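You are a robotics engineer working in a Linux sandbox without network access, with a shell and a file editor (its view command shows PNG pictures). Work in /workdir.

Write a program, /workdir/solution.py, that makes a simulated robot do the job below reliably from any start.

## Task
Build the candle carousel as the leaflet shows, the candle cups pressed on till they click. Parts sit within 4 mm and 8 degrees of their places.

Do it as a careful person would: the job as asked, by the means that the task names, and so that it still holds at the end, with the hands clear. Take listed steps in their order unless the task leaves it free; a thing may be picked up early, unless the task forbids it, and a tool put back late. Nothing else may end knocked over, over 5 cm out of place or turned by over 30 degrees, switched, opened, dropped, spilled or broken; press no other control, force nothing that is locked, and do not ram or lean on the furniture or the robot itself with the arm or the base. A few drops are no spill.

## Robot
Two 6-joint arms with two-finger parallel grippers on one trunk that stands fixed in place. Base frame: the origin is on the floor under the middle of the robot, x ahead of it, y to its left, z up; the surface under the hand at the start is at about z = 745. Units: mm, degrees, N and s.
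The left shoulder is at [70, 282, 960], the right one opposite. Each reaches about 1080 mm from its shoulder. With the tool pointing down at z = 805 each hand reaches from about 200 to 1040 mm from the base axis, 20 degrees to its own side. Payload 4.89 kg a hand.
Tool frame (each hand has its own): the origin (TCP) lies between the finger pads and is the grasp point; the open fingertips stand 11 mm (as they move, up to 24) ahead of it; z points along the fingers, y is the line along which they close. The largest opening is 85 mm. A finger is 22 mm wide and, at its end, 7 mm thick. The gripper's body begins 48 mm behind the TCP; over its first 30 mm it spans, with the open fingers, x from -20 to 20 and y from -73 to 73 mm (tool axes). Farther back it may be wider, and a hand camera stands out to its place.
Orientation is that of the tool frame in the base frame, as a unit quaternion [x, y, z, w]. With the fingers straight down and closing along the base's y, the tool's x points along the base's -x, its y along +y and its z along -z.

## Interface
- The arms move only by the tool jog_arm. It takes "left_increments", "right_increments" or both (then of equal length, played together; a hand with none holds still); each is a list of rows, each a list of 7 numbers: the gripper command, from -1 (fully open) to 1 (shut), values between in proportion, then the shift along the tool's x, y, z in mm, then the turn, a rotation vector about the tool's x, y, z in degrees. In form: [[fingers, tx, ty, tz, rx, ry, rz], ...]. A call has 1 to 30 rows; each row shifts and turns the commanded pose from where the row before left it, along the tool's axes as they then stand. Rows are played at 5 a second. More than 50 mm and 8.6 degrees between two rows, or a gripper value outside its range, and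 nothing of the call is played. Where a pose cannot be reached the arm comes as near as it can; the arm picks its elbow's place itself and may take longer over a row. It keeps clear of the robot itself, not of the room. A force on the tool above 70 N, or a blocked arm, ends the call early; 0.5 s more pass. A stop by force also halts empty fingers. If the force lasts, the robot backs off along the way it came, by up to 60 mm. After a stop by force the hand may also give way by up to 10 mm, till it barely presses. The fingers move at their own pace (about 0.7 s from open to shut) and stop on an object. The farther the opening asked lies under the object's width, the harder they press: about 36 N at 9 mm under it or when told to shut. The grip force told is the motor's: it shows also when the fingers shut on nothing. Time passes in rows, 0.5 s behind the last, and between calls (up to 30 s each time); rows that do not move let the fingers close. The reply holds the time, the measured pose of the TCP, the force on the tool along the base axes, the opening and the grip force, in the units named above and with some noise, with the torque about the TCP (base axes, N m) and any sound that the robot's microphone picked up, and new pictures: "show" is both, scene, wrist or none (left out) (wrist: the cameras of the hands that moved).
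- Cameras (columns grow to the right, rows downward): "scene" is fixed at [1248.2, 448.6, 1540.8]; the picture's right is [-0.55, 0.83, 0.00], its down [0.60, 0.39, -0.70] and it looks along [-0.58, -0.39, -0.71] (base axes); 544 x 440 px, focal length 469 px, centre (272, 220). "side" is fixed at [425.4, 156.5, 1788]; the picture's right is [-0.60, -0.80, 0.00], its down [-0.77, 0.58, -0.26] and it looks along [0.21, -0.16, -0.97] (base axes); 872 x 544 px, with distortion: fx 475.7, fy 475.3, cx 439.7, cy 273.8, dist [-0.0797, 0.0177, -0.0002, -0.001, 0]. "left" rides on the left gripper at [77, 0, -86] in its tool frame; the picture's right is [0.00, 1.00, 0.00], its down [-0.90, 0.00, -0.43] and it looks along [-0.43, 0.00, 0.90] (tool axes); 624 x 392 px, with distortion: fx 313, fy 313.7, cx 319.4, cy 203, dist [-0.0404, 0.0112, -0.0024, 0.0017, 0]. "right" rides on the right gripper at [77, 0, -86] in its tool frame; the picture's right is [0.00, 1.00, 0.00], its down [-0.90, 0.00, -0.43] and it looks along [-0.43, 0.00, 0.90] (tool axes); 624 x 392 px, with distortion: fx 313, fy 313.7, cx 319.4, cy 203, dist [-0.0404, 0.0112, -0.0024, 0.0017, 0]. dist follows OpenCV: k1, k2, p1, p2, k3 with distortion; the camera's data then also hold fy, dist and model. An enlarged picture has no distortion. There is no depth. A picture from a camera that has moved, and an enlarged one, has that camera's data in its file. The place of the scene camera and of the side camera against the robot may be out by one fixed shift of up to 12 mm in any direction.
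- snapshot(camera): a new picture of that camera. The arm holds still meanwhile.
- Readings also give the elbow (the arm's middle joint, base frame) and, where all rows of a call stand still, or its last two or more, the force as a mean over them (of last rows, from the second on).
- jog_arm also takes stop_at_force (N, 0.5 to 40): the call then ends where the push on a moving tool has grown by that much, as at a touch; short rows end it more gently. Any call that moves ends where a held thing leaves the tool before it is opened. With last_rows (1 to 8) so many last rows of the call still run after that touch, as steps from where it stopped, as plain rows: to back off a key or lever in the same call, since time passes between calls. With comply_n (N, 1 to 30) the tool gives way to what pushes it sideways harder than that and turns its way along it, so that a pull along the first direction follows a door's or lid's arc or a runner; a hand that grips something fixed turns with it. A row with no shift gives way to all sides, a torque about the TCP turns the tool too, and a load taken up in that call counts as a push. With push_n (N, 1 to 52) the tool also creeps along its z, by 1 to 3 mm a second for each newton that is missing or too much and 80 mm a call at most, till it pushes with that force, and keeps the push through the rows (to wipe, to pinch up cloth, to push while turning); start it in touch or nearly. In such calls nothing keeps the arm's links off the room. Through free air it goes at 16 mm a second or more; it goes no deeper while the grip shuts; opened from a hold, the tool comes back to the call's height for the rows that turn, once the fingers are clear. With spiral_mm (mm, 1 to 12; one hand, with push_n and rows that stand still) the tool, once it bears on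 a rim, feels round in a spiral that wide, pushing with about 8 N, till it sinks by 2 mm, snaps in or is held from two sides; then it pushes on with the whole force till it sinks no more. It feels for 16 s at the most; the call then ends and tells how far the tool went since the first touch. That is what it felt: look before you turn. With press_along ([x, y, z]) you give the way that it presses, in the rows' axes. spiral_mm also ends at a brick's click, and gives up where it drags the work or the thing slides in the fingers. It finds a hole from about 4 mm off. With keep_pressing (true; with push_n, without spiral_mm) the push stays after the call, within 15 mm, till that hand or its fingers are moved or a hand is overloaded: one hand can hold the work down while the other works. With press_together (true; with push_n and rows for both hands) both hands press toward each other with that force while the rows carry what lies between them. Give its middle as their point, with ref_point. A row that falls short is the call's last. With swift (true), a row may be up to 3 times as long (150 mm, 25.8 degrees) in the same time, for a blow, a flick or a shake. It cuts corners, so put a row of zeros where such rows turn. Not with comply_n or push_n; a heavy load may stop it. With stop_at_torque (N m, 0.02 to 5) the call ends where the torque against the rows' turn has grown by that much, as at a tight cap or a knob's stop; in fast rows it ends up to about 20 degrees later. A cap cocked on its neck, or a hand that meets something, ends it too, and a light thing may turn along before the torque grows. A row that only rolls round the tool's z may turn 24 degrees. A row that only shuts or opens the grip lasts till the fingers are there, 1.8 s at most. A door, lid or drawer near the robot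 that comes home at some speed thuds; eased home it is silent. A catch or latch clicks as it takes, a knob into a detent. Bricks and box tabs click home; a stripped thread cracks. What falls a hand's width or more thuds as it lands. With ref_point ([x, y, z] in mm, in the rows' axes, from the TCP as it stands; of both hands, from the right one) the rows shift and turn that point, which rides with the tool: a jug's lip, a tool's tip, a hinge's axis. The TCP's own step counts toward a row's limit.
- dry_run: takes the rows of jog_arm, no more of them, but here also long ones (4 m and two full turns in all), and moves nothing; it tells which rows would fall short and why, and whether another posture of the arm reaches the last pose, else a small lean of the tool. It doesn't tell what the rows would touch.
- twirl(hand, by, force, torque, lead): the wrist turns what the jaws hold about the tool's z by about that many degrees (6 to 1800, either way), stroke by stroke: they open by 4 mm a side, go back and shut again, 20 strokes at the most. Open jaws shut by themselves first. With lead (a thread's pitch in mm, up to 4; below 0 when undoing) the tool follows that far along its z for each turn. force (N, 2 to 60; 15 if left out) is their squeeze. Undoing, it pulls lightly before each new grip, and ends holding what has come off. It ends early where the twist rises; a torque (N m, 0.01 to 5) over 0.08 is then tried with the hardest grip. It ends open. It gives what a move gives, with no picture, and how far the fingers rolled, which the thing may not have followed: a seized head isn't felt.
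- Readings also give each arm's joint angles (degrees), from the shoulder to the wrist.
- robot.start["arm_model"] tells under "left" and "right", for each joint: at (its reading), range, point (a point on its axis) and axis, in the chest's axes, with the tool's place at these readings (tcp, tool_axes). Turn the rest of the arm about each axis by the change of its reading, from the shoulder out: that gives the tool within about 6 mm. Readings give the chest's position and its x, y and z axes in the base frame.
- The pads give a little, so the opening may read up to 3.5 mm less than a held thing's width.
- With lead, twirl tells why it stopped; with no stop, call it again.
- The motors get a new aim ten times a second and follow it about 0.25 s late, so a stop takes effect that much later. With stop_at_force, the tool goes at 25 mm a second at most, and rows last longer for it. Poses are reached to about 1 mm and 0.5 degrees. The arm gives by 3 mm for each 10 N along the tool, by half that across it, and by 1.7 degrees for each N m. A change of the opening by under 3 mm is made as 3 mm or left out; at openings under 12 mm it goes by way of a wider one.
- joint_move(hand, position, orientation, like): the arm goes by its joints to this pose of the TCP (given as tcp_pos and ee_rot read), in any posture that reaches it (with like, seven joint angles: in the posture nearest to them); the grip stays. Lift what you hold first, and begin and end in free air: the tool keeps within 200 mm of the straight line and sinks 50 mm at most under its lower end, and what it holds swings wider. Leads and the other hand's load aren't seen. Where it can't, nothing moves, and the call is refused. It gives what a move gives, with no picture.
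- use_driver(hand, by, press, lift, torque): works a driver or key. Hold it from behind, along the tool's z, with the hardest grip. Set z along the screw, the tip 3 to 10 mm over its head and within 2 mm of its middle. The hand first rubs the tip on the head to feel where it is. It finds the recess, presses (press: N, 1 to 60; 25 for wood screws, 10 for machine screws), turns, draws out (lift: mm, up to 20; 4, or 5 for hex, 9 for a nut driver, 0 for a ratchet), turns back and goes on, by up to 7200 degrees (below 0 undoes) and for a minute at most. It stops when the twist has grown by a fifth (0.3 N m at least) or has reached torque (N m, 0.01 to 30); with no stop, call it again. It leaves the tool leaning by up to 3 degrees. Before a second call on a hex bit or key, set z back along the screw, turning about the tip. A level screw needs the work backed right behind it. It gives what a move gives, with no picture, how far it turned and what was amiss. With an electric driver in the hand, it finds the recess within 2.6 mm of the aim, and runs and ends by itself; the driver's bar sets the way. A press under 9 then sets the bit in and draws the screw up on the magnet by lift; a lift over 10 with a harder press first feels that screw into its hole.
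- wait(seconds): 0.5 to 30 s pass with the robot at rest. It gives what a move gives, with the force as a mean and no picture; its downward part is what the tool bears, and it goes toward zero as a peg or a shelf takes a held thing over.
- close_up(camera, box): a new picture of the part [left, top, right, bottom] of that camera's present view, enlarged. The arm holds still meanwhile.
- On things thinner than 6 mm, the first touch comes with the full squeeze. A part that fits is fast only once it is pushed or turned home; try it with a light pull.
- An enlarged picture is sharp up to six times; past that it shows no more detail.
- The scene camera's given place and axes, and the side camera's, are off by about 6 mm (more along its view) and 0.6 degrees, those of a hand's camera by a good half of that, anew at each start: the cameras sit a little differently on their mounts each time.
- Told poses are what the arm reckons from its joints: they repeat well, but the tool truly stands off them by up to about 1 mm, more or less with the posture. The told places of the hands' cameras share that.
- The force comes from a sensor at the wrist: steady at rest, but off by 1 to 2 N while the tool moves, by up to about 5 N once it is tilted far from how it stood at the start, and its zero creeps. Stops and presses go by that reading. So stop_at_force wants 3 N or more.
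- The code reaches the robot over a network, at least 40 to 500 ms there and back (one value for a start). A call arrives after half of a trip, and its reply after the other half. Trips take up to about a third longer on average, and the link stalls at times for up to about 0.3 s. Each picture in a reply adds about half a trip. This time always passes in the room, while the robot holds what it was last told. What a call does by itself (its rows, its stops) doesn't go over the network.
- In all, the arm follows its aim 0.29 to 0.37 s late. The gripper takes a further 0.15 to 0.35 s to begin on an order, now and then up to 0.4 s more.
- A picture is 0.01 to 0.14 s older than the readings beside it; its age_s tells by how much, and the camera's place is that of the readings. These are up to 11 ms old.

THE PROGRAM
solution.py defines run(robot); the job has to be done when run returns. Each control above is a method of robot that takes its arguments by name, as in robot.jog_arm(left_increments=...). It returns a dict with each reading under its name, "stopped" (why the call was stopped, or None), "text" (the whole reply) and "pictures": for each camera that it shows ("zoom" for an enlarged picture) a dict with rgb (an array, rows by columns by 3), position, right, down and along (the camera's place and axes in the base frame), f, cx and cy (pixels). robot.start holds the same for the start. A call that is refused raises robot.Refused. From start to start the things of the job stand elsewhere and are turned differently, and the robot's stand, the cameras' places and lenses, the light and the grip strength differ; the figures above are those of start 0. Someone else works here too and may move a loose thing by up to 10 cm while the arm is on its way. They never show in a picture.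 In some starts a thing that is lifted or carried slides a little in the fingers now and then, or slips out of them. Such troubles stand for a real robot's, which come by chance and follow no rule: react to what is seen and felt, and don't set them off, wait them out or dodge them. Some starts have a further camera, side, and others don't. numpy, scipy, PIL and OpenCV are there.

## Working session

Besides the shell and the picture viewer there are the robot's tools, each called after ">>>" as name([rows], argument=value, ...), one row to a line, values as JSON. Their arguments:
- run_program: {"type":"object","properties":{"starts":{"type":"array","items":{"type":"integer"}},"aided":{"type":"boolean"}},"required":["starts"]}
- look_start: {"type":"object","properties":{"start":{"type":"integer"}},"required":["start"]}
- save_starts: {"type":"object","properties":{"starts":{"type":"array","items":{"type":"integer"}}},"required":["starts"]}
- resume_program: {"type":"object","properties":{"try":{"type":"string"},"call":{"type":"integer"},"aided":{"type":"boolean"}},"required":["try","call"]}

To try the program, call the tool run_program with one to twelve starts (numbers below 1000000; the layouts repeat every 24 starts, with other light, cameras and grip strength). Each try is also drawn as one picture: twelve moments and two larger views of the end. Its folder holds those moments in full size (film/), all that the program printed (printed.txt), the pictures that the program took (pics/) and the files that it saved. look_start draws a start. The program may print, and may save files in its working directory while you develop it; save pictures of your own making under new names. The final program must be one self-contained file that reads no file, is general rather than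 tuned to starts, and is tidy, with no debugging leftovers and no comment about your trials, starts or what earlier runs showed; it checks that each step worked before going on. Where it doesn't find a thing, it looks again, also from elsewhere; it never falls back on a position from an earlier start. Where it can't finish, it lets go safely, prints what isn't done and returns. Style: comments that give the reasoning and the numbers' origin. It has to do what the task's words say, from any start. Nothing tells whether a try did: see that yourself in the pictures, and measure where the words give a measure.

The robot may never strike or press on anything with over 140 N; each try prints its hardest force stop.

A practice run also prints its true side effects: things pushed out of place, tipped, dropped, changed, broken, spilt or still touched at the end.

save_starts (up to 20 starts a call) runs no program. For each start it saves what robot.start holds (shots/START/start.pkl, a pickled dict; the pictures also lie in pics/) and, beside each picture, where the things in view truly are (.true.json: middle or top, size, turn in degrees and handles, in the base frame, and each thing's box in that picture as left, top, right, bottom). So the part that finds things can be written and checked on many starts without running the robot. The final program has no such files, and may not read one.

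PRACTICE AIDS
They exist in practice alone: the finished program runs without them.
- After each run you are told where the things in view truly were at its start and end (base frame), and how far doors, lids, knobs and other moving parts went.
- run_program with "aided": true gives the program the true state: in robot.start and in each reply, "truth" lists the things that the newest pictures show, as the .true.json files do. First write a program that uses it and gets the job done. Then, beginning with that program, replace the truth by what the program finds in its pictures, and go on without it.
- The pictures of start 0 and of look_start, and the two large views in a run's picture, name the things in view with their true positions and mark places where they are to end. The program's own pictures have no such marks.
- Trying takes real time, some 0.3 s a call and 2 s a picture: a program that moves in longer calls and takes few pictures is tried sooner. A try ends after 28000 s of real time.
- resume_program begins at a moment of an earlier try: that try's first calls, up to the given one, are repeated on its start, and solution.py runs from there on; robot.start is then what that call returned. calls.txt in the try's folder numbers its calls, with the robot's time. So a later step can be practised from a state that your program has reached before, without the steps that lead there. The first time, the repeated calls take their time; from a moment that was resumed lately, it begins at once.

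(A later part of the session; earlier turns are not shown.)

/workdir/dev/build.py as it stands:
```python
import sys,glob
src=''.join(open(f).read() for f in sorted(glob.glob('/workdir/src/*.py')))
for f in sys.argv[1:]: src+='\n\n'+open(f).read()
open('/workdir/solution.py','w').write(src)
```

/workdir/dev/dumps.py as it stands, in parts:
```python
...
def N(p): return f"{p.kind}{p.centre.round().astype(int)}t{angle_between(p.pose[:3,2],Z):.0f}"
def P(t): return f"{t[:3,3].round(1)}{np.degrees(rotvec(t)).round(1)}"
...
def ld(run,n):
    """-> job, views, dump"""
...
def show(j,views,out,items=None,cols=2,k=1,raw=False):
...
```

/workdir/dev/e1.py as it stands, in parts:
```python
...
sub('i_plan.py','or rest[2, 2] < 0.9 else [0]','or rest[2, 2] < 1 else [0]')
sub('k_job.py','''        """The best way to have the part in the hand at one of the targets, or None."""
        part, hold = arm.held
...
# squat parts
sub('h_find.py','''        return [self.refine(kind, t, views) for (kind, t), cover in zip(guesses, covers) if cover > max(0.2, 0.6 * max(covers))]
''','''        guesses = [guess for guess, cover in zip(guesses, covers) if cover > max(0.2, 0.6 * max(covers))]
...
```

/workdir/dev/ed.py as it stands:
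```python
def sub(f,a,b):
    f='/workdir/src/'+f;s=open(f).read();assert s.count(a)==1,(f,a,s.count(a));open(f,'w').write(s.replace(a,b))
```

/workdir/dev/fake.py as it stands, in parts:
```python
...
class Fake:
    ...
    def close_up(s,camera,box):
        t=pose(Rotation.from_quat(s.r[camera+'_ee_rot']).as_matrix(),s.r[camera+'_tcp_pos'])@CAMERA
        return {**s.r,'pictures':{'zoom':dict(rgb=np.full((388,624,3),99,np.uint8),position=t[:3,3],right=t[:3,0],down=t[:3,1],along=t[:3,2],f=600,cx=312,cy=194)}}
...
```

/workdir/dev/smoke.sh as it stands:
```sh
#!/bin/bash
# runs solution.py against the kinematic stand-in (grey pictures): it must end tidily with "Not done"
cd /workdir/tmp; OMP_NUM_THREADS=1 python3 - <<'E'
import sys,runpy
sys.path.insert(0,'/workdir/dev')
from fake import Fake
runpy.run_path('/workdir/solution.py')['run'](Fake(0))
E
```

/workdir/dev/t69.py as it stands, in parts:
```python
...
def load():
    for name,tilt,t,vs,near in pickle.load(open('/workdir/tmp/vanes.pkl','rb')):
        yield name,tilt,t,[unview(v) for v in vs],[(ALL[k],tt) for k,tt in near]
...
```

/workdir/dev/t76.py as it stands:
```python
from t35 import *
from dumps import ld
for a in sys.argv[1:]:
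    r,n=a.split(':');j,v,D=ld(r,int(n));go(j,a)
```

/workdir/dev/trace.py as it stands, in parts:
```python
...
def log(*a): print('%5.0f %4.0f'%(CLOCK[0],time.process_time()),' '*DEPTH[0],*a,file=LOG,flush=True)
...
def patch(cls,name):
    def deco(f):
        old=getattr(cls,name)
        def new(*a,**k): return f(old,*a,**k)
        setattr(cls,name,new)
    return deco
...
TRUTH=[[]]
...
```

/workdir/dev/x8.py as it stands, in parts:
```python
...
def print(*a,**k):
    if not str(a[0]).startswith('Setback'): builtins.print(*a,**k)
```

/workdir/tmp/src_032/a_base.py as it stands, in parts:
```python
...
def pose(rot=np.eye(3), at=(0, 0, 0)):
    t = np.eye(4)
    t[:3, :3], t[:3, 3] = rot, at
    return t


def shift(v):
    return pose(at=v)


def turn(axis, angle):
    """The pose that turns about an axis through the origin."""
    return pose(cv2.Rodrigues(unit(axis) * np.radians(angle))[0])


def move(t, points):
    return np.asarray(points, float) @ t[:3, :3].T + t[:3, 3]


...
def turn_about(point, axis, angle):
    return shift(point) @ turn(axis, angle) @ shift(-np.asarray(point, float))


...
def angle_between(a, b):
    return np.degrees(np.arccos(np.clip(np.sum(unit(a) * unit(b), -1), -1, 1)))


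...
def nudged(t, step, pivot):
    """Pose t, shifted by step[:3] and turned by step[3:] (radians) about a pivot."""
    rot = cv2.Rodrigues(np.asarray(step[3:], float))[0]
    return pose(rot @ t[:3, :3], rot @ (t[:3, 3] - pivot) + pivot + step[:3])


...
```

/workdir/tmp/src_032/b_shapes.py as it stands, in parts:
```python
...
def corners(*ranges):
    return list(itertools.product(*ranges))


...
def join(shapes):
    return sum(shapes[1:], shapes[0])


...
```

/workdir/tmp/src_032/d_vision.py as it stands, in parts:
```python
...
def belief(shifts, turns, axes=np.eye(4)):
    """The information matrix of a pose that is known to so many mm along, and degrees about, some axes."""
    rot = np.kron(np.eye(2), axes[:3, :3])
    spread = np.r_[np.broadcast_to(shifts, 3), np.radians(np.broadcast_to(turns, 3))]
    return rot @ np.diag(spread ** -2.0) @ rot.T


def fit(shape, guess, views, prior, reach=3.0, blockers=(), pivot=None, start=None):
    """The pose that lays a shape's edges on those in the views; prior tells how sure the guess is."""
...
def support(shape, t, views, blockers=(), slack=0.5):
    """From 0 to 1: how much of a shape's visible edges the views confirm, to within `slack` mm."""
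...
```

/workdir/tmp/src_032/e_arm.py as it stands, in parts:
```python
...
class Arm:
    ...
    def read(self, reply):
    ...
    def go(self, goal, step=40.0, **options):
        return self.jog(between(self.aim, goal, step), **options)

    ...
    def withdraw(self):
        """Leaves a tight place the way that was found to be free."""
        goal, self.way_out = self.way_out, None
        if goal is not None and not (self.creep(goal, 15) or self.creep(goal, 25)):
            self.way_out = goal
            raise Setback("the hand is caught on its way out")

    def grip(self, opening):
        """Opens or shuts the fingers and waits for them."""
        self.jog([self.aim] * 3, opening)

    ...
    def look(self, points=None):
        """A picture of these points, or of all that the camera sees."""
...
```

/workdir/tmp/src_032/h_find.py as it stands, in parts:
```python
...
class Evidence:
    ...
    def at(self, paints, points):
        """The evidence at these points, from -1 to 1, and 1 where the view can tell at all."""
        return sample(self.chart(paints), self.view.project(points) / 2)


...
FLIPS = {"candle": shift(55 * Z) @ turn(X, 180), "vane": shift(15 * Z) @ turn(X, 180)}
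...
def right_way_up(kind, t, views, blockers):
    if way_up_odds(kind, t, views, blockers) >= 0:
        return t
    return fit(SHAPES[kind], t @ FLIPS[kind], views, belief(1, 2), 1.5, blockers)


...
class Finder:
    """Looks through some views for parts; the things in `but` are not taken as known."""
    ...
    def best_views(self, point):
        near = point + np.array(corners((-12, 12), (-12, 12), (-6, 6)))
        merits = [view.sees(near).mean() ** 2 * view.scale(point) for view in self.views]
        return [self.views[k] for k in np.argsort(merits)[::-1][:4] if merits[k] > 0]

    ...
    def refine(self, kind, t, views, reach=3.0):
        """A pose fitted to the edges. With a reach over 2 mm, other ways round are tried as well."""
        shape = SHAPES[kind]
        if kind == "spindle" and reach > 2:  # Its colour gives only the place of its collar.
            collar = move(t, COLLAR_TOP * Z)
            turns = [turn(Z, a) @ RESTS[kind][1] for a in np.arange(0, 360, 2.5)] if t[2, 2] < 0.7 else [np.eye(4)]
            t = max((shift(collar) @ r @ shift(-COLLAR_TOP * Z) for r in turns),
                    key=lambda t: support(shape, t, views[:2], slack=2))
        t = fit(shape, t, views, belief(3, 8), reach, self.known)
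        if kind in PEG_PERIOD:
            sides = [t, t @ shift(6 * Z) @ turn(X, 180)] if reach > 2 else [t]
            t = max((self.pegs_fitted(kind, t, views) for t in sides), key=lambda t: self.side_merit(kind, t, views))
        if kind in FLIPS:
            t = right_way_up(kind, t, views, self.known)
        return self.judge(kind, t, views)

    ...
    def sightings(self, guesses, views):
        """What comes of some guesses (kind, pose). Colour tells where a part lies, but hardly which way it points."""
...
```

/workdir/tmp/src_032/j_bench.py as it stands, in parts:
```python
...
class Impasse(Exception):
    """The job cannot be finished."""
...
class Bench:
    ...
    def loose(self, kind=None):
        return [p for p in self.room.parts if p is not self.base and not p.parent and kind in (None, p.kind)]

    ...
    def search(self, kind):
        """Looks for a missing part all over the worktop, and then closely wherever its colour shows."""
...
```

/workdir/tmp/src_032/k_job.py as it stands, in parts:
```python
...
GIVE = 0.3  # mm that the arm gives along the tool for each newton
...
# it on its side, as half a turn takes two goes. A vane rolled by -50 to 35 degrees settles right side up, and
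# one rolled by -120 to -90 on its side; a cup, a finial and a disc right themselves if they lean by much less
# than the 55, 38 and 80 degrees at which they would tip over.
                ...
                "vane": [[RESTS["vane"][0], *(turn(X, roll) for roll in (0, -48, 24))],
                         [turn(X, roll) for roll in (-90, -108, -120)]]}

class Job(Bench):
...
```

```bash
cd /workdir/dev; export OMP_NUM_THREADS=1 OPENBLAS_NUM_THREADS=1; cat > t77.py <<'E'
from dumps import *
for r,n in (('032_start1378',112),('032_start1386',121)):
    j,views,D=ld(r,n);p=j.room.parts[D['doubted']];f=Finder(j.room,views,j.loose());print(N(p))
    s=f.refine('vane',p.pose,views);print(' plain',s.edges,s.colour,P(s.pose))
    for a in range(-40,41,10):
        t=s.pose@turn_about(7.5*Z,X,a);s2=f.refine('vane',t,views);print(a,'%.2f %.2f'%(s2.edges,s2.colour),s2.centre,'%.0f'%angle_between(s2.pose[:3,2],Z))
    show(j,views,r+'.png',[(p.shape,s.pose)],cols=3)
E
python3 t77.py; cd ../tmp; python3 -c "
import cv2,numpy as np
a,b=[cv2.imread(f'032_start{n}.png') for n in (1378,1386)];cv2.imwrite('x.png',np.vstack([a,cv2.resize(b,a.shape[1::-1])]))"
```

```text
vane[624 162 759]t40
 plain 0.5749167681322185 0.4521809618362114 [621.3 135.6 769.2][ 98.3 106.8  17. ]
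-40 0.45 0.40 [625.31 162.28 756.44] 111
-30 0.45 0.40 [625.16 162.22 756.35] 115
-20 0.43 0.41 [625.26 162.06 755.92] 123
-10 0.59 0.45 [625.66 161.71 755.22] 144
0 0.59 0.45 [625.62 161.72 755.24] 144
10 0.88 0.48 [626.6  161.56 751.76] 25
20 0.88 0.48 [626.6  161.56 751.76] 25
30 0.88 0.48 [626.58 161.54 751.8 ] 25
40 0.88 0.48 [626.57 161.55 751.82] 25
vane[689 150 770]t48
 plain 0.5367384069469253 0.4282876832275555 [708.2 127.2 760.8][-32.9 -43.  113.8]
-40 0.41 0.36 [688.15 149.63 763.85] 67
-30 0.40 0.38 [688.82 149.64 762.58] 121
-20 0.43 0.39 [689.09 149.85 763.29] 130
-10 0.82 0.47 [689.64 149.6  760.29] 30
0 0.91 0.47 [689.71 149.55 759.8 ] 28
10 0.91 0.47 [689.71 149.54 759.81] 28
20 0.91 0.47 [689.71 149.54 759.81] 28
30 0.91 0.47 [689.71 149.54 759.82] 28
40 0.91 0.47 [689.72 149.54 759.82] 28
```

View /workdir/tmp/x.png

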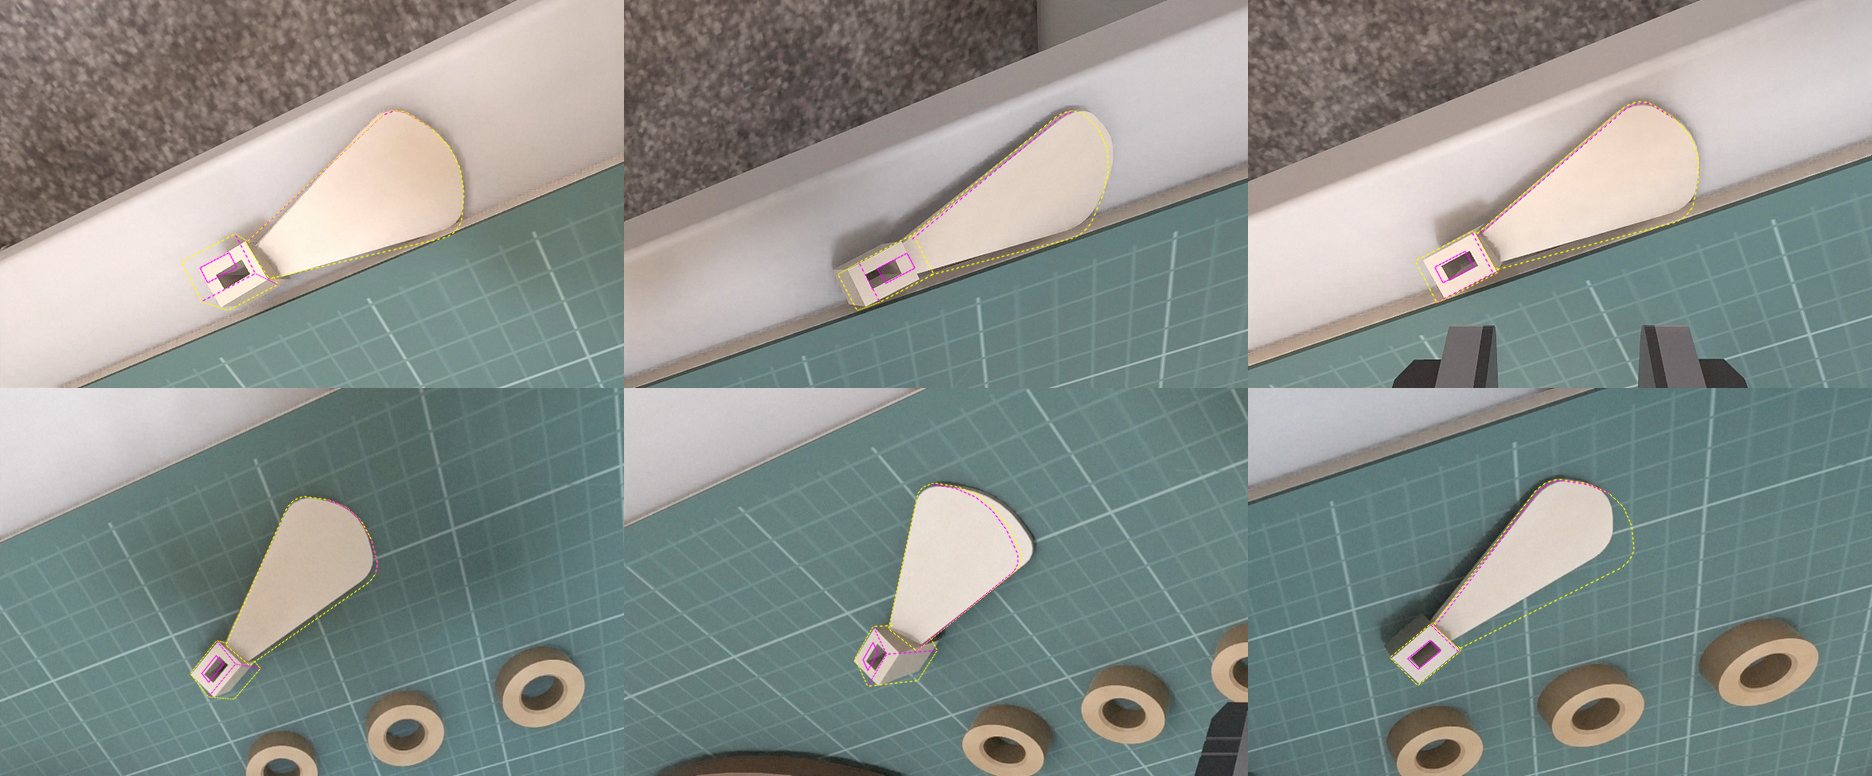

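```bash
cd /workdir/dev; export OMP_NUM_THREADS=1 OPENBLAS_NUM_THREADS=1; cat > t78.py <<'E'
# pre-pick fits: how good, and do restarts improve them?
from dumps import *
import re
rng=np.random.default_rng(0);E={}
for rd in sorted(sum((glob.glob(f'/workdir/runs/{r}*') for r in sys.argv[1:]),[])):
    name=os.path.basename(rd);L=open(rd+'/log.txt').read().split('\n')
    for i,l in enumerate(L):
        m=re.search(r'review d(\d+) ',l)
        if m and any('> fetch' in x for x in L[i-3:i]):
            j,views,D=ld(name,int(m.group(1)))
            if not D['doubted'] or not views: continue
            p=j.room.parts[D['doubted']];f=Finder(j.room,views,j.loose());best=f.best_views(p.centre)
            s=max(f.sightings([(p.kind,p.pose)],best),key=lambda s:s.score)
            if not s: continue
            E.setdefault(p.kind,[]).append(s.edges)
            if s.edges<0.8:
                ts=[s.pose]+[nudged(s.pose,rng.normal(size=6)*[2,2,2,.15,.15,.15],s.centre) for _ in range(6)]
                b=max((f.refine(p.kind,t,best) for t in ts),key=lambda s:s.score)
                if b.edges>s.edges+.06: print(name,m.group(1),N(p),'%.2f -> %.2f'%(s.edges,b.edges),(b.centre-s.centre).round(1),'%.0f'%angle_between(b.pose[:3,2],s.pose[:3,2]),flush=True)
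for k,v in E.items(): print(k,len(v),np.percentile(v,[0,2,10,50]))
E
(python3 t78.py 029 032 > /tmp/a1 2>&1 &  python3 t78.py 030 031 > /tmp/a2 2>&1; wait); cat /tmp/a1 /tmp/a2
```

```text
029_start325 085 vane[ 750 -260  769]t48 0.55 -> 0.86 [ 0.1  0.7 -3.1] 6
032_start1378 112 vane[624 162 759]t40 0.57 -> 0.88 [ 0.9 -0.2 -3.4] 168
032_start1379 105 vane[749 310 767]t48 0.62 -> 0.91 [-0.   0.1 -1.1] 7
032_start1386 121 vane[689 150 770]t48 0.54 -> 0.91 [ 0.5 -0.6 -3.8] 19
cup 64 [0.79 0.81 0.86 0.93]
spindle 21 [0.54 0.59 0.78 0.82]
turntable 22 [0.69 0.72 0.77 0.8 ]
tree 63 [0.64 0.67 0.69 0.75]
candle 64 [0.61 0.74 0.8  0.86]
hub 23 [0.63 0.63 0.64 0.69]
vane 146 [0.54 0.62 0.79 0.9 ]
finial 20 [0.75 0.78 0.86 0.9 ]
030_start315 103 vane[770 304 764]t0 0.59 -> 0.92 [ 0.1 -0.2 -1.8] 172
031_start1357 069 vane[ 749 -260  768]t48 0.50 -> 0.83 [-0.2 -0.1 -3.1] 12
031_start1364 101 candle[947  -2 752]t89 0.49 -> 0.58 [-0.2 -0.  -0.1] 1
cup 66 [0.72 0.78 0.87 0.92]
spindle 20 [0.6  0.63 0.75 0.84]
turntable 20 [0.71 0.71 0.73 0.78]
tree 70 [0.67 0.68 0.7  0.75]
candle 74 [0.49 0.54 0.62 0.85]
hub 19 [0.64 0.64 0.65 0.69]
vane 130 [0.5  0.66 0.79 0.89]
finial 20 [0.73 0.75 0.79 0.89]
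```

```bash
cd /workdir/dev; export OMP_NUM_THREADS=1 OPENBLAS_NUM_THREADS=1; cat > /tmp/e4.py <<'E'
from ed import sub
sub('h_find.py','''        if kind in FLIPS:
            t = right_way_up(kind, t, views, self.known)
''','''        if kind == "vane" and reach > 2 and 0.35 < support(shape, t, views, self.known) < 0.78:
            # Seen from above, a blade fits at several rolls; but the right one confirms 0.8 of the edges or more.
            rolled = (t @ turn_about(7.5 * Z, X, roll) for roll in (0, -18, 18))
            t = max((fit(shape, guess, views, belief(3, 8), reach, self.known) for guess in rolled),
                    key=lambda t: support(shape, t, views, self.known))
        if kind in FLIPS:
            t = right_way_up(kind, t, views, self.known)
''')
sub('k_job.py','''[turn(X, roll) for roll in (-90, -108, -120)]''','''[turn(X, roll) for roll in (-90, -108)]''')
sub('k_job.py','''one rolled by -120 to -90 on its side;''','''one rolled by -110 to -90 on its side;''')
E
PYTHONPATH=.:$PYTHONPATH python3 /tmp/e4.py; (python3 t78.py 029_start325 032_start1378 032_start1379 032_start1386 030_start315 031_start1357 | head -20 & python3 t76.py 032_start1368:85 032_start1386:78 032_start1386:83 | cut -c1-600; wait); grep -n -B12 -A14 "follow base False" ../runs/032_start1386/log.txt | cut -c1-200 | head -60
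```

```text
cup 19 [0.84 0.86 0.88 0.93]
spindle 7 [0.54 0.56 0.62 0.78]
turntable 6 [0.77 0.77 0.77 0.8 ]
tree 18 [0.68 0.69 0.71 0.75]
candle 18 [0.79 0.8  0.84 0.87]
hub 7 [0.66 0.66 0.67 0.69]
vane 45 [0.75 0.76 0.8  0.91]
finial 6 [0.87 0.87 0.87 0.92]
032_start1368:85 loaded 3416 mm, risk 98 (lift 4 insert 88 put 6), min edge 96, rows 1183, 38s | put vane [  3. 229.]->[-100.  160.] ; roll -108 ; put vane [ -66. -236.]->[ -40. -220.] ; roll -108 ; put vane [ -72. -238.]->[ -40. -280.] ; roll -27
032_start1386:78 loaded 4134 mm, risk 127 (lift 14 insert 99 put 14), min edge 87, rows 1066, 33s | put vane [ 68. 128.]->[-20. 320.] ; roll -27 ; put vane [179. 291.]->[-100.  280.] ; roll -48
032_start1386:83 loaded 4294 mm, risk 135 (lift 19 insert 99 put 17), min edge 87, rows 1184, 40s | put vane [ 68. 128.]->[-20. 320.] ; roll -27 ; put vane [179. 291.]->[-100.  280.] ; roll -48 ; put vane [-105. -260.]->[-100. -220.] ; roll -48
49-  353   85   go True off [ 0.2 -0.6  7.2] F [-4.5  0.  13. ] w 20.4
50-  354   85   go False off [ 0.1 -0.5  9.2] F [-2.5 -0.3 17.4] w 20.4
51-  356   85   go False off [ 0.7 -0.7 10.6] F [-3.8  0.4 24. ] w 20.8
52-  357   85      TEXT heard: snap
53-  357   85   go False off [ 0.4 -0.6 10.9] F [-6.5  1.5 28.7] w 20.8
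54-  359   85   go True off [ 0.5 -0.6 -1.1] F [-1.5 -1.6 11.5] w 20.8
55-  366   85  > fetch spindle d017 call 185
56-  382   85   review d018 3 gone [] new [] moved [] missing {}
57-  382   86   plan spindle[ 766 -144  824]t1 right  close [-0.  1. -0.] dir [-0.  0. -1.] cost 1.1 tip [ -0.   0. 113.] w 5.0 18 tilts 1 0 target 0 of 1 0.4s
58-  391   86   creep 6 True off [-0.1  0.4 -1.1  0.2  0.  -0. ] F [0.3 0.1 0.6] w 17.9
59-  397   86   hold [ 0.2  0.2 -0.   0.   0.1 -0. ] sup 0.87 w 4.8 d019
60-  397   86  > insert right d020 call 201
61:  401   87   follow base False [0. 0. 0. 0. 0. 0.] yaw -0 d021
62-  401   87   !! Setback the base is not as it was
63-  401   87  > recover the base is not as it was
64-  401   87   > inspect 
65:  411   87    follow base False [0. 0. 0. 0. 0. 0.] yaw -0 d022
66-  411   87    > find_base 
67-  411   90     follow base True [-2.6 -0.1 -0.  -0.   0.   0.1] yaw -0 
68-  411   90   > scan [810.4 -10.3 773.4] 130
69-  425   91    review d023 3 gone [] new [] moved [] missing {}
70-  425   91  > insert right d024 call 219
71-  430   91   follow base True [ 0.1  0.1 -0.  -0.   0.   0. ] yaw -0 
72-  435   91   hold [ 0.3 -0.   0.1 -0.   0.1 -0. ] sup 0.77 w 4.8 d025
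73-  435   91   follow base True [-0. -0.  0. -0. -0. -0.] yaw 0 
74-  438   91   creep 6 True off [-0.6 -0.1 -0.1 -0.2 -0.1  0.1] F [0.7 0.3 0.4] w 4.8
75-  442   91   creep 5 False off [-0.4 -0.1  5.6 -0.1 -0.1  0.1] F [0.3 1.  0.6] w 4.8
76-  450   92   follow base True [-0.2  0.1  0.   0.  -0.  -0. ] yaw 0 
77-  450   92   follow spindle True [-0.  -0.2  0.2 -0.1 -0.   0. ] yaw 0 
78-  450   92   sits spindle True [-0.  -0.2  0.3][-0.  -0.1 -0. ]
79-  450   92   verified spindle[814  -4 842]t0 TRUE [814.0, -5.0, 842.0] tilt 0
```

```bash
cd /workdir; python3 - <<'E'
import glob,re,numpy as np
for rd in sorted(glob.glob('runs/029_*')+glob.glob('runs/03*_*')):
    L=open(rd+'/log.txt').read().split('\n');ev=[];last=''
    for i,l in enumerate(L):
        m=re.search(r'plan (\w+)\[.*?(left|right)',l)
        if m: prev,last=last,m.group(1)+' '+m.group(2)
        m=re.search(r'follow base (True|False) \[(.*?)\]',l)
        if m:
            v=np.array(m.group(2).split(),float)
            if m.group(1)=='False' or np.hypot(*v[:2])>1.5 or abs(v[5])>1.2: ev.append(f'L{i+1} after {prev} / {last}: {m.group(1)} {v[[0,1,5]]}')
    if ev: print(rd[5:],' | '.join(ev))
E
sed -n 18,55p runs/032_start1386/log.txt | cut -c1-180
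```

```text
029_start320 L62 after cup left / cup left: True [-0.6  3.3 -1.2]
029_start325 L64 after cup right / spindle right: True [ 0.5 -1.5  0.3]
029_start335 L45 after cup left / cup left: True [ 0.8 -3.6  1.1] | L62 after cup left / spindle right: True [ 1.5 -0.7  0.6]
030_start313 L52 after cup left / cup left: False [0. 0. 0.] | L56 after cup left / cup left: False [0. 0. 0.] | L58 after cup left / cup left: True [-5.5 -0.1 -1.3]
031_start1344 L69 after cup left / spindle right: False [0. 0. 0.] | L73 after cup left / spindle right: False [0. 0. 0.] | L75 after cup left / spindle right: True [-3.5 -1.3  0.1]
031_start1351 L46 after cup left / cup left: True [-0.2  3.5 -1.9] | L62 after cup left / spindle right: False [0. 0. 0.] | L66 after cup left / spindle right: False [0. 0. 0.] | L68 after cup left / spindle right: True [-3.   0.1  0. ]
031_start1353 L46 after cup left / cup left: True [ 0.4 -3.6  0.8] | L62 after cup left / spindle right: True [2.6 3.2 0.5]
031_start1357 L45 after cup left / cup right: True [ 0.  -2.2  0.4]
031_start1361 L46 after cup left / cup left: True [-0.3  3.5 -0.4]
032_start1370 L46 after cup left / cup left: True [ 0.7 -4.5  1.6]
032_start1372 L65 after cup left / cup left: True [ 0.8  4.3 -1.6] | L83 after cup left / spindle right: True [-0.9 -1.3  0.1]
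032_start1379 L69 after cup right / spindle right: True [0.8 1.4 0.1]
032_start1386 L61 after cup left / spindle right: False [0. 0. 0.] | L65 after cup left / spindle right: False [0. 0. 0.] | L67 after cup left / spindle right: True [-2.6 -0.1  0.1]
  246   80   go True off [ 0.1 -0.4  6.7] F [-3.9  0.7  9.5] w 20.4
  247   80   go False off [-0.1 -0.3  8.2] F [-5.7  1.3 14.3] w 20.4
  249   80      TEXT heard: snap
  249   80   go False off [ 0.  -0.3  8.8] F [-5.5  1.6 18.1] w 20.4
  250   80   go True off [ 0.1 -0.4 -0.2] F [-3.8  0.3  7.6] w 20.4
  256   80  > fetch cup d007 call 123
  265   80   review d008 3 gone [] new [] moved [] missing {}
  265   81   plan cup[630 278 759]t29 left  close [-0.  1. -0.] dir [-0.  0. -1.] cost 2.1 tip [-0.   0.   7.5] w 21.0 34 tilts 29 0 target 0 of 2 0.5s
  274   81   creep 6 True off [ 0.2  0.4 -0.9  0.1  0.2  0.1] F [-0.8 -0.9 -0.6] w 34.5
  283   81   hold [ 0.1  0.   0.1  0.1 -0.4 -0. ] sup 0.96 w 20.8 d009
  283   81  > insert left d010 call 137
  288   82   follow base True [ 0.2 -0.2  0.  -0.  -0.  -0.2] yaw -0 
  294   82   hold [ 0.   0.   0.  -0.1 -0.1 -0. ] sup 0.94 w 20.8 d011
  294   82   follow base True [-0.1 -0.  -0.  -0.  -0.   0.1] yaw -0 
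  297   82   creep 6 True off [-0.2 -0.5 -0.2  0.1 -0.2  0.1] F [-0.2  0.3 -0.7] w 20.8
  299   82   creep 5 False off [-0.1 -0.3  9.9  0.1 -0.2  0.1] F [ 0.3 -0.6 -0.8] w 20.8
  300   82   go True off [-0.2 -0.2  6.3] F [-3.2  1.1 10.3] w 20.8
  302   82      TEXT heard: snap
  302   82   go True off [ 0.2 -0.1  5.6] F [-3.7  1.1 12.1] w 20.8
  303   82   go True off [ 0.3 -0.2 -0.5] F [-1.   0.   3.5] w 20.8
  309   82  > fetch cup d012 call 153
  315   83   review d013 3 gone [] new [] moved [] missing {}
  315   83   plan cup[630  12 760]t32 left  close [-0.  1. -0.] dir [-0.  0. -1.] cost 2.1 tip [-0.   0.   7.5] w 21.0 34 tilts 32 0 target 0 of 1 0.5s
  324   83   creep 6 True off [-0.2  0.  -0.  -0.1  0.2 -0.1] F [-1.3 -1.1 -0.7] w 33.5
  333   84   hold [ 0.4  0.   0.4 -0.3 -0.6  0. ] sup 0.91 w 20.4 d014
  333   84  > insert left d015 call 167
  340   84   follow base True [ 0.2 -0.1  0.   0.  -0.  -0. ] yaw 0 
  346   84   hold [-0.1  0.   0.2 -0.1 -0.1 -0. ] sup 0.94 w 20.4 d016
  346   85   follow base True [ 0.1  0.1  0.  -0.  -0.  -0. ] yaw -0 
  350   85   creep 6 True off [-0.1  0.   0.1  0.3 -0.1 -0. ] F [ 0.1 -0.3 -0.2] w 20.4
  351   85   creep 5 False off [-0.3 -0.6 10.8  0.3 -0.1 -0. ] F [ 0.1 -0.9 -0.3] w 20.4
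  353   85   go True off [ 0.2 -0.6  7.2] F [-4.5  0.  13. ] w 20.4
  354   85   go False off [ 0.1 -0.5  9.2] F [-2.5 -0.3 17.4] w 20.4
  356   85   go False off [ 0.7 -0.7 10.6] F [-3.8  0.4 24. ] w 20.8
  357   85      TEXT heard: snap
  357   85   go False off [ 0.4 -0.6 10.9] F [-6.5  1.5 28.7] w 20.8
  359   85   go True off [ 0.5 -0.6 -1.1] F [-1.5 -1.6 11.5] w 20.8
  366   85  > fetch spindle d017 call 185
```

```bash
cd /workdir/dev; python3 - <<'E'
import json,glob
d=json.load(open(glob.glob('/workdir/shots/0/pics/*left*.true.json')[0]));print([o['name'] for o in d['things']])
d=json.load(open(glob.glob('/workdir/shots/0/pics/*scene*.true.json')[0]));print([o['name'] for o in d['things']])
E
cat > x10.py <<'E'
# practice only: true place of the base at each step of letting go of a cup
def where(arm,tag):
    r=arm.robot.close_up(camera=arm.name,box=[0,0,624,392])
    log('AT',tag,[(o['name'],o['centre'],o['tilt']) for o in r['truth'] if 'base' in o['name'] or 'cup' in o['name']],'tcp',r[arm.name+'_tcp_pos'],'F',r[arm.name+'_force'],'w',r[arm.name+'_grip_width'])
def let_go_(self,arm,stance):
    where(arm,'pressed')
    if arm.force[2] > 3:
        arm.go(shift(GIVE * (arm.force[2] - 1.5) * Z) @ arm.aim)
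    where(arm,'eased')
    (part, hold), arm.held = arm.held, None
    part.pose, part.tries = arm.at @ hold, 0
    self.room.parts.append(part)
    arm.grip(stance.grasp.opening)
    where(arm,'opened')
    arm.way_out = shift(stance.retreat) @ arm.aim
    arm.withdraw()
    where(arm,'left')
Job.let_go=let_go_
@patch(Job,'fetch')
def _(old,j,kind):
    if kind!='cup': raise Impasse('practice ends')
    old(j,kind)
E
cd ..; python3 dev/build.py dev/trace.py dev/x10.py; dev/smoke.sh | tail -1
```

```text
['chime candle', 'chime candle', 'chime candle', 'spindle', 'turntable', 'fir tree', 'fir tree', 'fir tree', 'fan hub', 'fan vane', 'fan vane', 'fan vane', 'fan vane', 'fan vane', 'fan vane', 'finial']
['chime candle', 'chime candle', 'chime candle', 'spindle', 'turntable', 'fir tree', 'fir tree', 'fir tree', 'fan hub', 'fan vane', 'fan vane', 'fan vane', 'fan vane', 'fan vane', 'fan vane', 'finial']
Not done, as no hand camera gets a clear view of the base. Not in the carousel: 3 x cup, 1 x spindle, 1 x turntable, 3 x tree, 3 x candle, 1 x hub, 6 x vane, 1 x finial.
```

>>> run_program(starts=[1386,1351,1370,1353], aided=true)

```text
start 1386: the program ran to its end; ended at 262 s after 122 calls; force stops 0; side effects: carousel cup is still touched; picture: runs/033_start1386/film.png
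truly, at the start (base frame, mm): chime candle middle [936.0, 180.0, 782.0], turned -88.0 degrees; chime candle middle [783.0, 215.0, 782.0], turned 71.0 degrees; chime candle middle [633.0, 377.0, 773.0], turned 6.0 degrees; spindle middle [766.0, -144.0, 824.0], turned -90.0 degrees; turntable middle [683.0, 149.0, 766.0], turned -176.0 degrees; fir tree middle [631.0, 70.0, 769.0], turned 33.0 degrees; fir tree middle [697.0, -344.0, 778.0], turned 24.0 degrees; fir tree middle [904.0, -380.0, 778.0], turned 73.0 degrees; fan hub middle [754.0, -433.0, 770.0], turned 76.0 degrees; fan vane middle [873.0, 141.0, 760.0], turned 55.0 degrees; fan vane middle [865.0, 263.0, 765.0], turned 130.0 degrees; fan vane middle [957.0, 255.0, 756.0], turned -116.0 degrees; fan vane middle [848.0, -175.0, 762.0], turned 20.0 degrees; fan vane middle [633.0, -302.0, 753.0], turned -83.0 degrees; fan vane middle [970.0, -296.0, 756.0], turned -89.0 degrees; finial middle [735.0, -185.0, 770.0], turned 175.0 degrees
truly, at the end (base frame, mm): chime candle middle [936.0, 180.0, 782.0], turned -88.0 degrees; chime candle middle [783.0, 215.0, 782.0], turned 71.0 degrees; chime candle middle [633.0, 377.0, 773.0], turned 6.0 degrees; spindle middle [766.0, -144.0, 824.0], turned -90.0 degrees; turntable middle [683.0, 149.0, 766.0], turned -176.0 degrees; fir tree middle [631.0, 70.0, 769.0], turned 33.0 degrees; fir tree middle [697.0, -344.0, 778.0], turned 24.0 degrees; fir tree middle [904.0, -380.0, 778.0], turned 73.0 degrees; fan hub middle [754.0, -433.0, 770.0], turned 76.0 degrees; fan vane middle [873.0, 141.0, 760.0], turned 55.0 degrees; fan vane middle [865.0, 263.0, 765.0], turned 130.0 degrees; fan vane middle [957.0, 255.0, 756.0], turned -116.0 degrees; fan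 vane middle [848.0, -175.0, 762.0], turned 20.0 degrees; fan vane middle [633.0, -302.0, 753.0], turned -83.0 degrees; fan vane middle [970.0, -296.0, 756.0], turned -89.0 degrees; finial middle [735.0, -185.0, 770.0], turned 175.0 degrees
tion.py", line 2463, in insert
    self.let_go(arm, stance)
    ~~~~~~~~~~~^^^^^^^^^^^^^
  File "solution.py", line 2702, in let_go_
    where(arm,'pressed')
    ~~~~~^^^^^^^^^^^^^^^
  File "solution.py", line 2700, in where
    log('AT',tag,[(o['name'],o['centre'],o['tilt']) for o in r['truth'] if 'base' in o['name'] or 'cup' in o['name']],'tcp',r[arm.name+'_tcp_pos'],'F',r[arm.name+'_force'],'w',r[arm.name+'_grip_width'])
                                                                                                                            ~^^^^^^^^^^^^^^^^^^^^^
KeyError: 'left_tcp_pos'

start 1351: the program ran to its end; ended at 262 s after 123 calls; force stops 0; side effects: carousel cup is still touched; picture: runs/033_start1351/film.png
truly, at the start (base frame, mm): chime candle middle [608.0, 193.0, 752.0], turned 90.0 degrees; chime candle middle [903.0, 357.0, 782.0], turned -109.0 degrees; chime candle middle [791.0, 392.0, 782.0], turned 24.0 degrees; spindle middle [766.0, -144.0, 824.0], turned -90.0 degrees; turntable middle [697.0, 389.0, 766.0], turned 140.0 degrees; fir tree middle [688.0, 73.0, 778.0], turned -14.0 degrees; fir tree middle [729.0, -241.0, 778.0], turned 17.0 degrees; fir tree middle [796.0, -277.0, 778.0], turned -8.0 degrees; fan hub middle [794.0, -409.0, 770.0], turned 152.0 degrees; fan vane middle [798.0, 199.0, 760.0], turned 85.0 degrees; fan vane middle [892.0, 210.0, 760.0], turned 152.0 degrees; fan vane middle [880.0, 292.0, 760.0], turned -36.0 degrees; fan vane middle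 [919.0, -173.0, 759.0], turned -5.0 degrees; fan vane middle [660.0, -362.0, 760.0], turned 117.0 degrees; fan vane middle [826.0, -197.0, 760.0], turned 158.0 degrees; finial middle [668.0, -297.0, 770.0], turned 85.0 degrees
truly, at the end (base frame, mm): chime candle middle [608.0, 193.0, 752.0], turned 90.0 degrees; chime candle middle [903.0, 357.0, 782.0], turned -110.0 degrees; chime candle middle [791.0, 392.0, 782.0], turned 24.0 degrees; spindle middle [766.0, -144.0, 824.0], turned -90.0 degrees; turntable middle [697.0, 389.0, 766.0], turned 140.0 degrees; fir tree middle [688.0, 73.0, 778.0], turned -14.0 degrees; fir tree middle [729.0, -241.0, 778.0], turned 17.0 degrees; fir tree middle [796.0, -277.0, 778.0], turned -8.0 degrees; fan hub middle [794.0, -409.0, 770.0], turned 152.0 degrees; fan vane middle [798.0, 199.0, 760.0], turned 85.0 degrees; fan vane middle [892.0, 210.0, 760.0], turned 152.0 degrees; fan vane middle [880.0, 292.0, 760.0], turned -36.0 degrees; fan vane middle [919.0, -173.0, 759.0], turned -5.0 degrees; fan vane middle [660.0, -363.0, 760.0], turned 117.0 degrees; fan vane middle [826.0, -197.0, 760.0], turned 158.0 degrees; finial middle [668.0, -297.0, 770.0], turned 85.0 degrees
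tion.py", line 2463, in insert
    self.let_go(arm, stance)
    ~~~~~~~~~~~^^^^^^^^^^^^^
  File "solution.py", line 2702, in let_go_
    where(arm,'pressed')
    ~~~~~^^^^^^^^^^^^^^^
  File "solution.py", line 2700, in where
    log('AT',tag,[(o['name'],o['centre'],o['tilt']) for o in r['truth'] if 'base' in o['name'] or 'cup' in o['name']],'tcp',r[arm.name+'_tcp_pos'],'F',r[arm.name+'_force'],'w',r[arm.name+'_grip_width'])
                                                                                                                            ~^^^^^^^^^^^^^^^^^^^^^
KeyError: 'left_tcp_pos'

start 1370: the program ran to its end; ended at 260 s after 123 calls; force stops 0; side effects: carousel cup is still touched; picture: runs/033_start1370/film.png
truly, at the start (base frame, mm): chime candle middle [739.0, 158.0, 782.0], turned 59.0 degrees; chime candle middle [937.0, 69.0, 782.0], turned 32.0 degrees; chime candle middle [642.0, 265.0, 782.0], turned -22.0 degrees; spindle middle [766.0, -194.0, 824.0], turned -90.0 degrees; turntable middle [715.0, 280.0, 766.0], turned -90.0 degrees; fir tree middle [668.0, -35.0, 778.0], turned -166.0 degrees; fir tree middle [709.0, -355.0, 778.0], turned 166.0 degrees; fir tree middle [832.0, -411.0, 778.0], turned -56.0 degrees; fan hub middle [730.0, -441.0, 770.0], turned 9.0 degrees; fan vane middle [864.0, 90.0, 771.0], turned 0.0 degrees; fan vane middle [864.0, 160.0, 771.0], turned 0.0 degrees; fan vane middle [955.0, 201.0, 757.0], turned 36.0 degrees; fan vane middle [839.0, -225.0, 762.0], turned -5.0 degrees; fan vane middle [922.0, -283.0, 755.0], turned -177.0 degrees; fan vane middle [909.0, -415.0, 760.0], turned -40.0 degrees; finial middle [784.0, -295.0, 770.0], turned -5.0 degrees
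truly, at the end (base frame, mm): chime candle middle [739.0, 158.0, 782.0], turned 59.0 degrees; chime candle middle [937.0, 69.0, 782.0], turned 32.0 degrees; chime candle middle [642.0, 265.0, 782.0], turned -22.0 degrees; spindle middle [766.0, -194.0, 824.0], turned -90.0 degrees; turntable middle [715.0, 280.0, 766.0], turned -90.0 degrees; fir tree middle [668.0, -35.0, 778.0], turned -166.0 degrees; fir tree middle [709.0, -355.0, 778.0], turned 166.0 degrees; fir tree middle [832.0, -411.0, 778.0], turned -56.0 degrees; fan hub middle [730.0, -441.0, 770.0], turned 9.0 degrees; fan vane middle [864.0, 90.0, 771.0], turned 0.0 degrees; fan vane middle [864.0, 160.0, 771.0], turned 0.0 degrees; fan vane middle [955.0, 201.0, 757.0], turned 36.0 degrees; fan vane middle [839.0, -225.0, 762.0], turned -5.0 degrees; fan vane middle [922.0, -283.0, 755.0], turned -177.0 degrees; fan vane middle [909.0, -415.0, 760.0], turned -40.0 degrees; finial middle [784.0, -295.0, 770.0], turned -5.0 degrees
tion.py", line 2463, in insert
    self.let_go(arm, stance)
    ~~~~~~~~~~~^^^^^^^^^^^^^
  File "solution.py", line 2702, in let_go_
    where(arm,'pressed')
    ~~~~~^^^^^^^^^^^^^^^
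  File "solution.py", line 2700, in where
    log('AT',tag,[(o['name'],o['centre'],o['tilt']) for o in r['truth'] if 'base' in o['name'] or 'cup' in o['name']],'tcp',r[arm.name+'_tcp_pos'],'F',r[arm.name+'_force'],'w',r[arm.name+'_grip_width'])
                                                                                                                            ~^^^^^^^^^^^^^^^^^^^^^
KeyError: 'left_tcp_pos'

start 1353: the program ran to its end; ended at 234 s after 123 calls; force stops 0; side effects: carousel cup is still touched; picture: runs/033_start1353/film.png
truly, at the start (base frame, mm): chime candle middle [880.0, 211.0, 782.0], turned 179.0 degrees; chime candle middle [951.0, 216.0, 773.0], turned -55.0 degrees; chime candle middle [858.0, 252.0, 782.0], turned -38.0 degrees; spindle middle [766.0, -144.0, 824.0], turned -90.0 degrees; turntable middle [749.0, 349.0, 766.0], turned 40.0 degrees; fir tree middle [800.0, 111.0, 778.0], turned 3.0 degrees; fir tree middle [657.0, -228.0, 778.0], turned 26.0 degrees; fir tree middle [684.0, -474.0, 755.0], turned 27.0 degrees; fan hub middle [804.0, -423.0, 770.0], turned -16.0 degrees; fan vane middle [663.0, 17.0, 760.0], turned 110.0 degrees; fan vane middle [771.0, 175.0, 765.0], turned -150.0 degrees; fan vane middle [870.0, 368.0, 760.0], turned -58.0 degrees; fan vane middle [871.0, -162.0, 765.0], turned 160.0 degrees; fan vane middle [687.0, -358.0, 760.0], turned -122.0 degrees; fan vane middle [833.0, -322.0, 761.0], turned 173.0 degrees; finial middle [754.0, -329.0, 770.0], turned 77.0 degrees
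truly, at the end (base frame, mm): chime candle middle [880.0, 211.0, 782.0], turned 179.0 degrees; chime candle middle [951.0, 216.0, 773.0], turned -55.0 degrees; chime candle middle [858.0, 252.0, 782.0], turned -38.0 degrees; spindle middle [766.0, -144.0, 824.0], turned -90.0 degrees; turntable middle [749.0, 349.0, 766.0], turned 40.0 degrees; fir tree middle [800.0, 111.0, 778.0], turned 3.0 degrees; fir tree middle [657.0, -228.0, 778.0], turned 26.0 degrees; fir tree middle [684.0, -474.0, 755.0], turned 27.0 degrees; fan hub middle [804.0, -423.0, 770.0], turned -16.0 degrees; fan vane middle [663.0, 17.0, 760.0], turned 110.0 degrees; fan vane middle [771.0, 175.0, 765.0], turned -150.0 degrees; fan vane middle [870.0, 368.0, 760.0], turned -58.0 degrees; fan vane middle [871.0, -162.0, 765.0], turned 159.0 degrees; fan vane middle [687.0, -358.0, 760.0], turned -122.0 degrees; fan vane middle [833.0, -322.0, 760.0], turned 173.0 degrees; finial middle [754.0, -329.0, 770.0], turned 77.0 degrees
tion.py", line 2463, in insert
    self.let_go(arm, stance)
    ~~~~~~~~~~~^^^^^^^^^^^^^
  File "solution.py", line 2702, in let_go_
    where(arm,'pressed')
    ~~~~~^^^^^^^^^^^^^^^
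  File "solution.py", line 2700, in where
    log('AT',tag,[(o['name'],o['centre'],o['tilt']) for o in r['truth'] if 'base' in o['name'] or 'cup' in o['name']],'tcp',r[arm.name+'_tcp_pos'],'F',r[arm.name+'_force'],'w',r[arm.name+'_grip_width'])
                                                                                                                            ~^^^^^^^^^^^^^^^^^^^^^
KeyError: 'left_tcp_pos'
```

```bash
cd /workdir/dev; python3 - <<'E'
s=open('x10.py').read()
a=s.index("    r=arm.robot.close_up");b=s.index("def let_go_")
s=s[:a]+'''    arm.look(move(arm.at,np.array(corners((-15,15),(-15,15),(0,30)))))
    log('AT',tag,[(o['name'],o.get('centre'),o.get('tilt')) for o in TRUTH[0] if 'vane' not in o['name']][:4],'tcp',arm.at[:3,3],'aim',arm.aim[:3,3],'F',arm.force,'w',arm.opening)
'''+s[b:]
open('x10.py','w').write(s)
E
cd ..; python3 dev/build.py dev/trace.py dev/x10.py; dev/smoke.sh | tail -1
```

```text
Not done, as no hand camera gets a clear view of the base. Not in the carousel: 3 x cup, 1 x spindle, 1 x turntable, 3 x tree, 3 x candle, 1 x hub, 6 x vane, 1 x finial.
```

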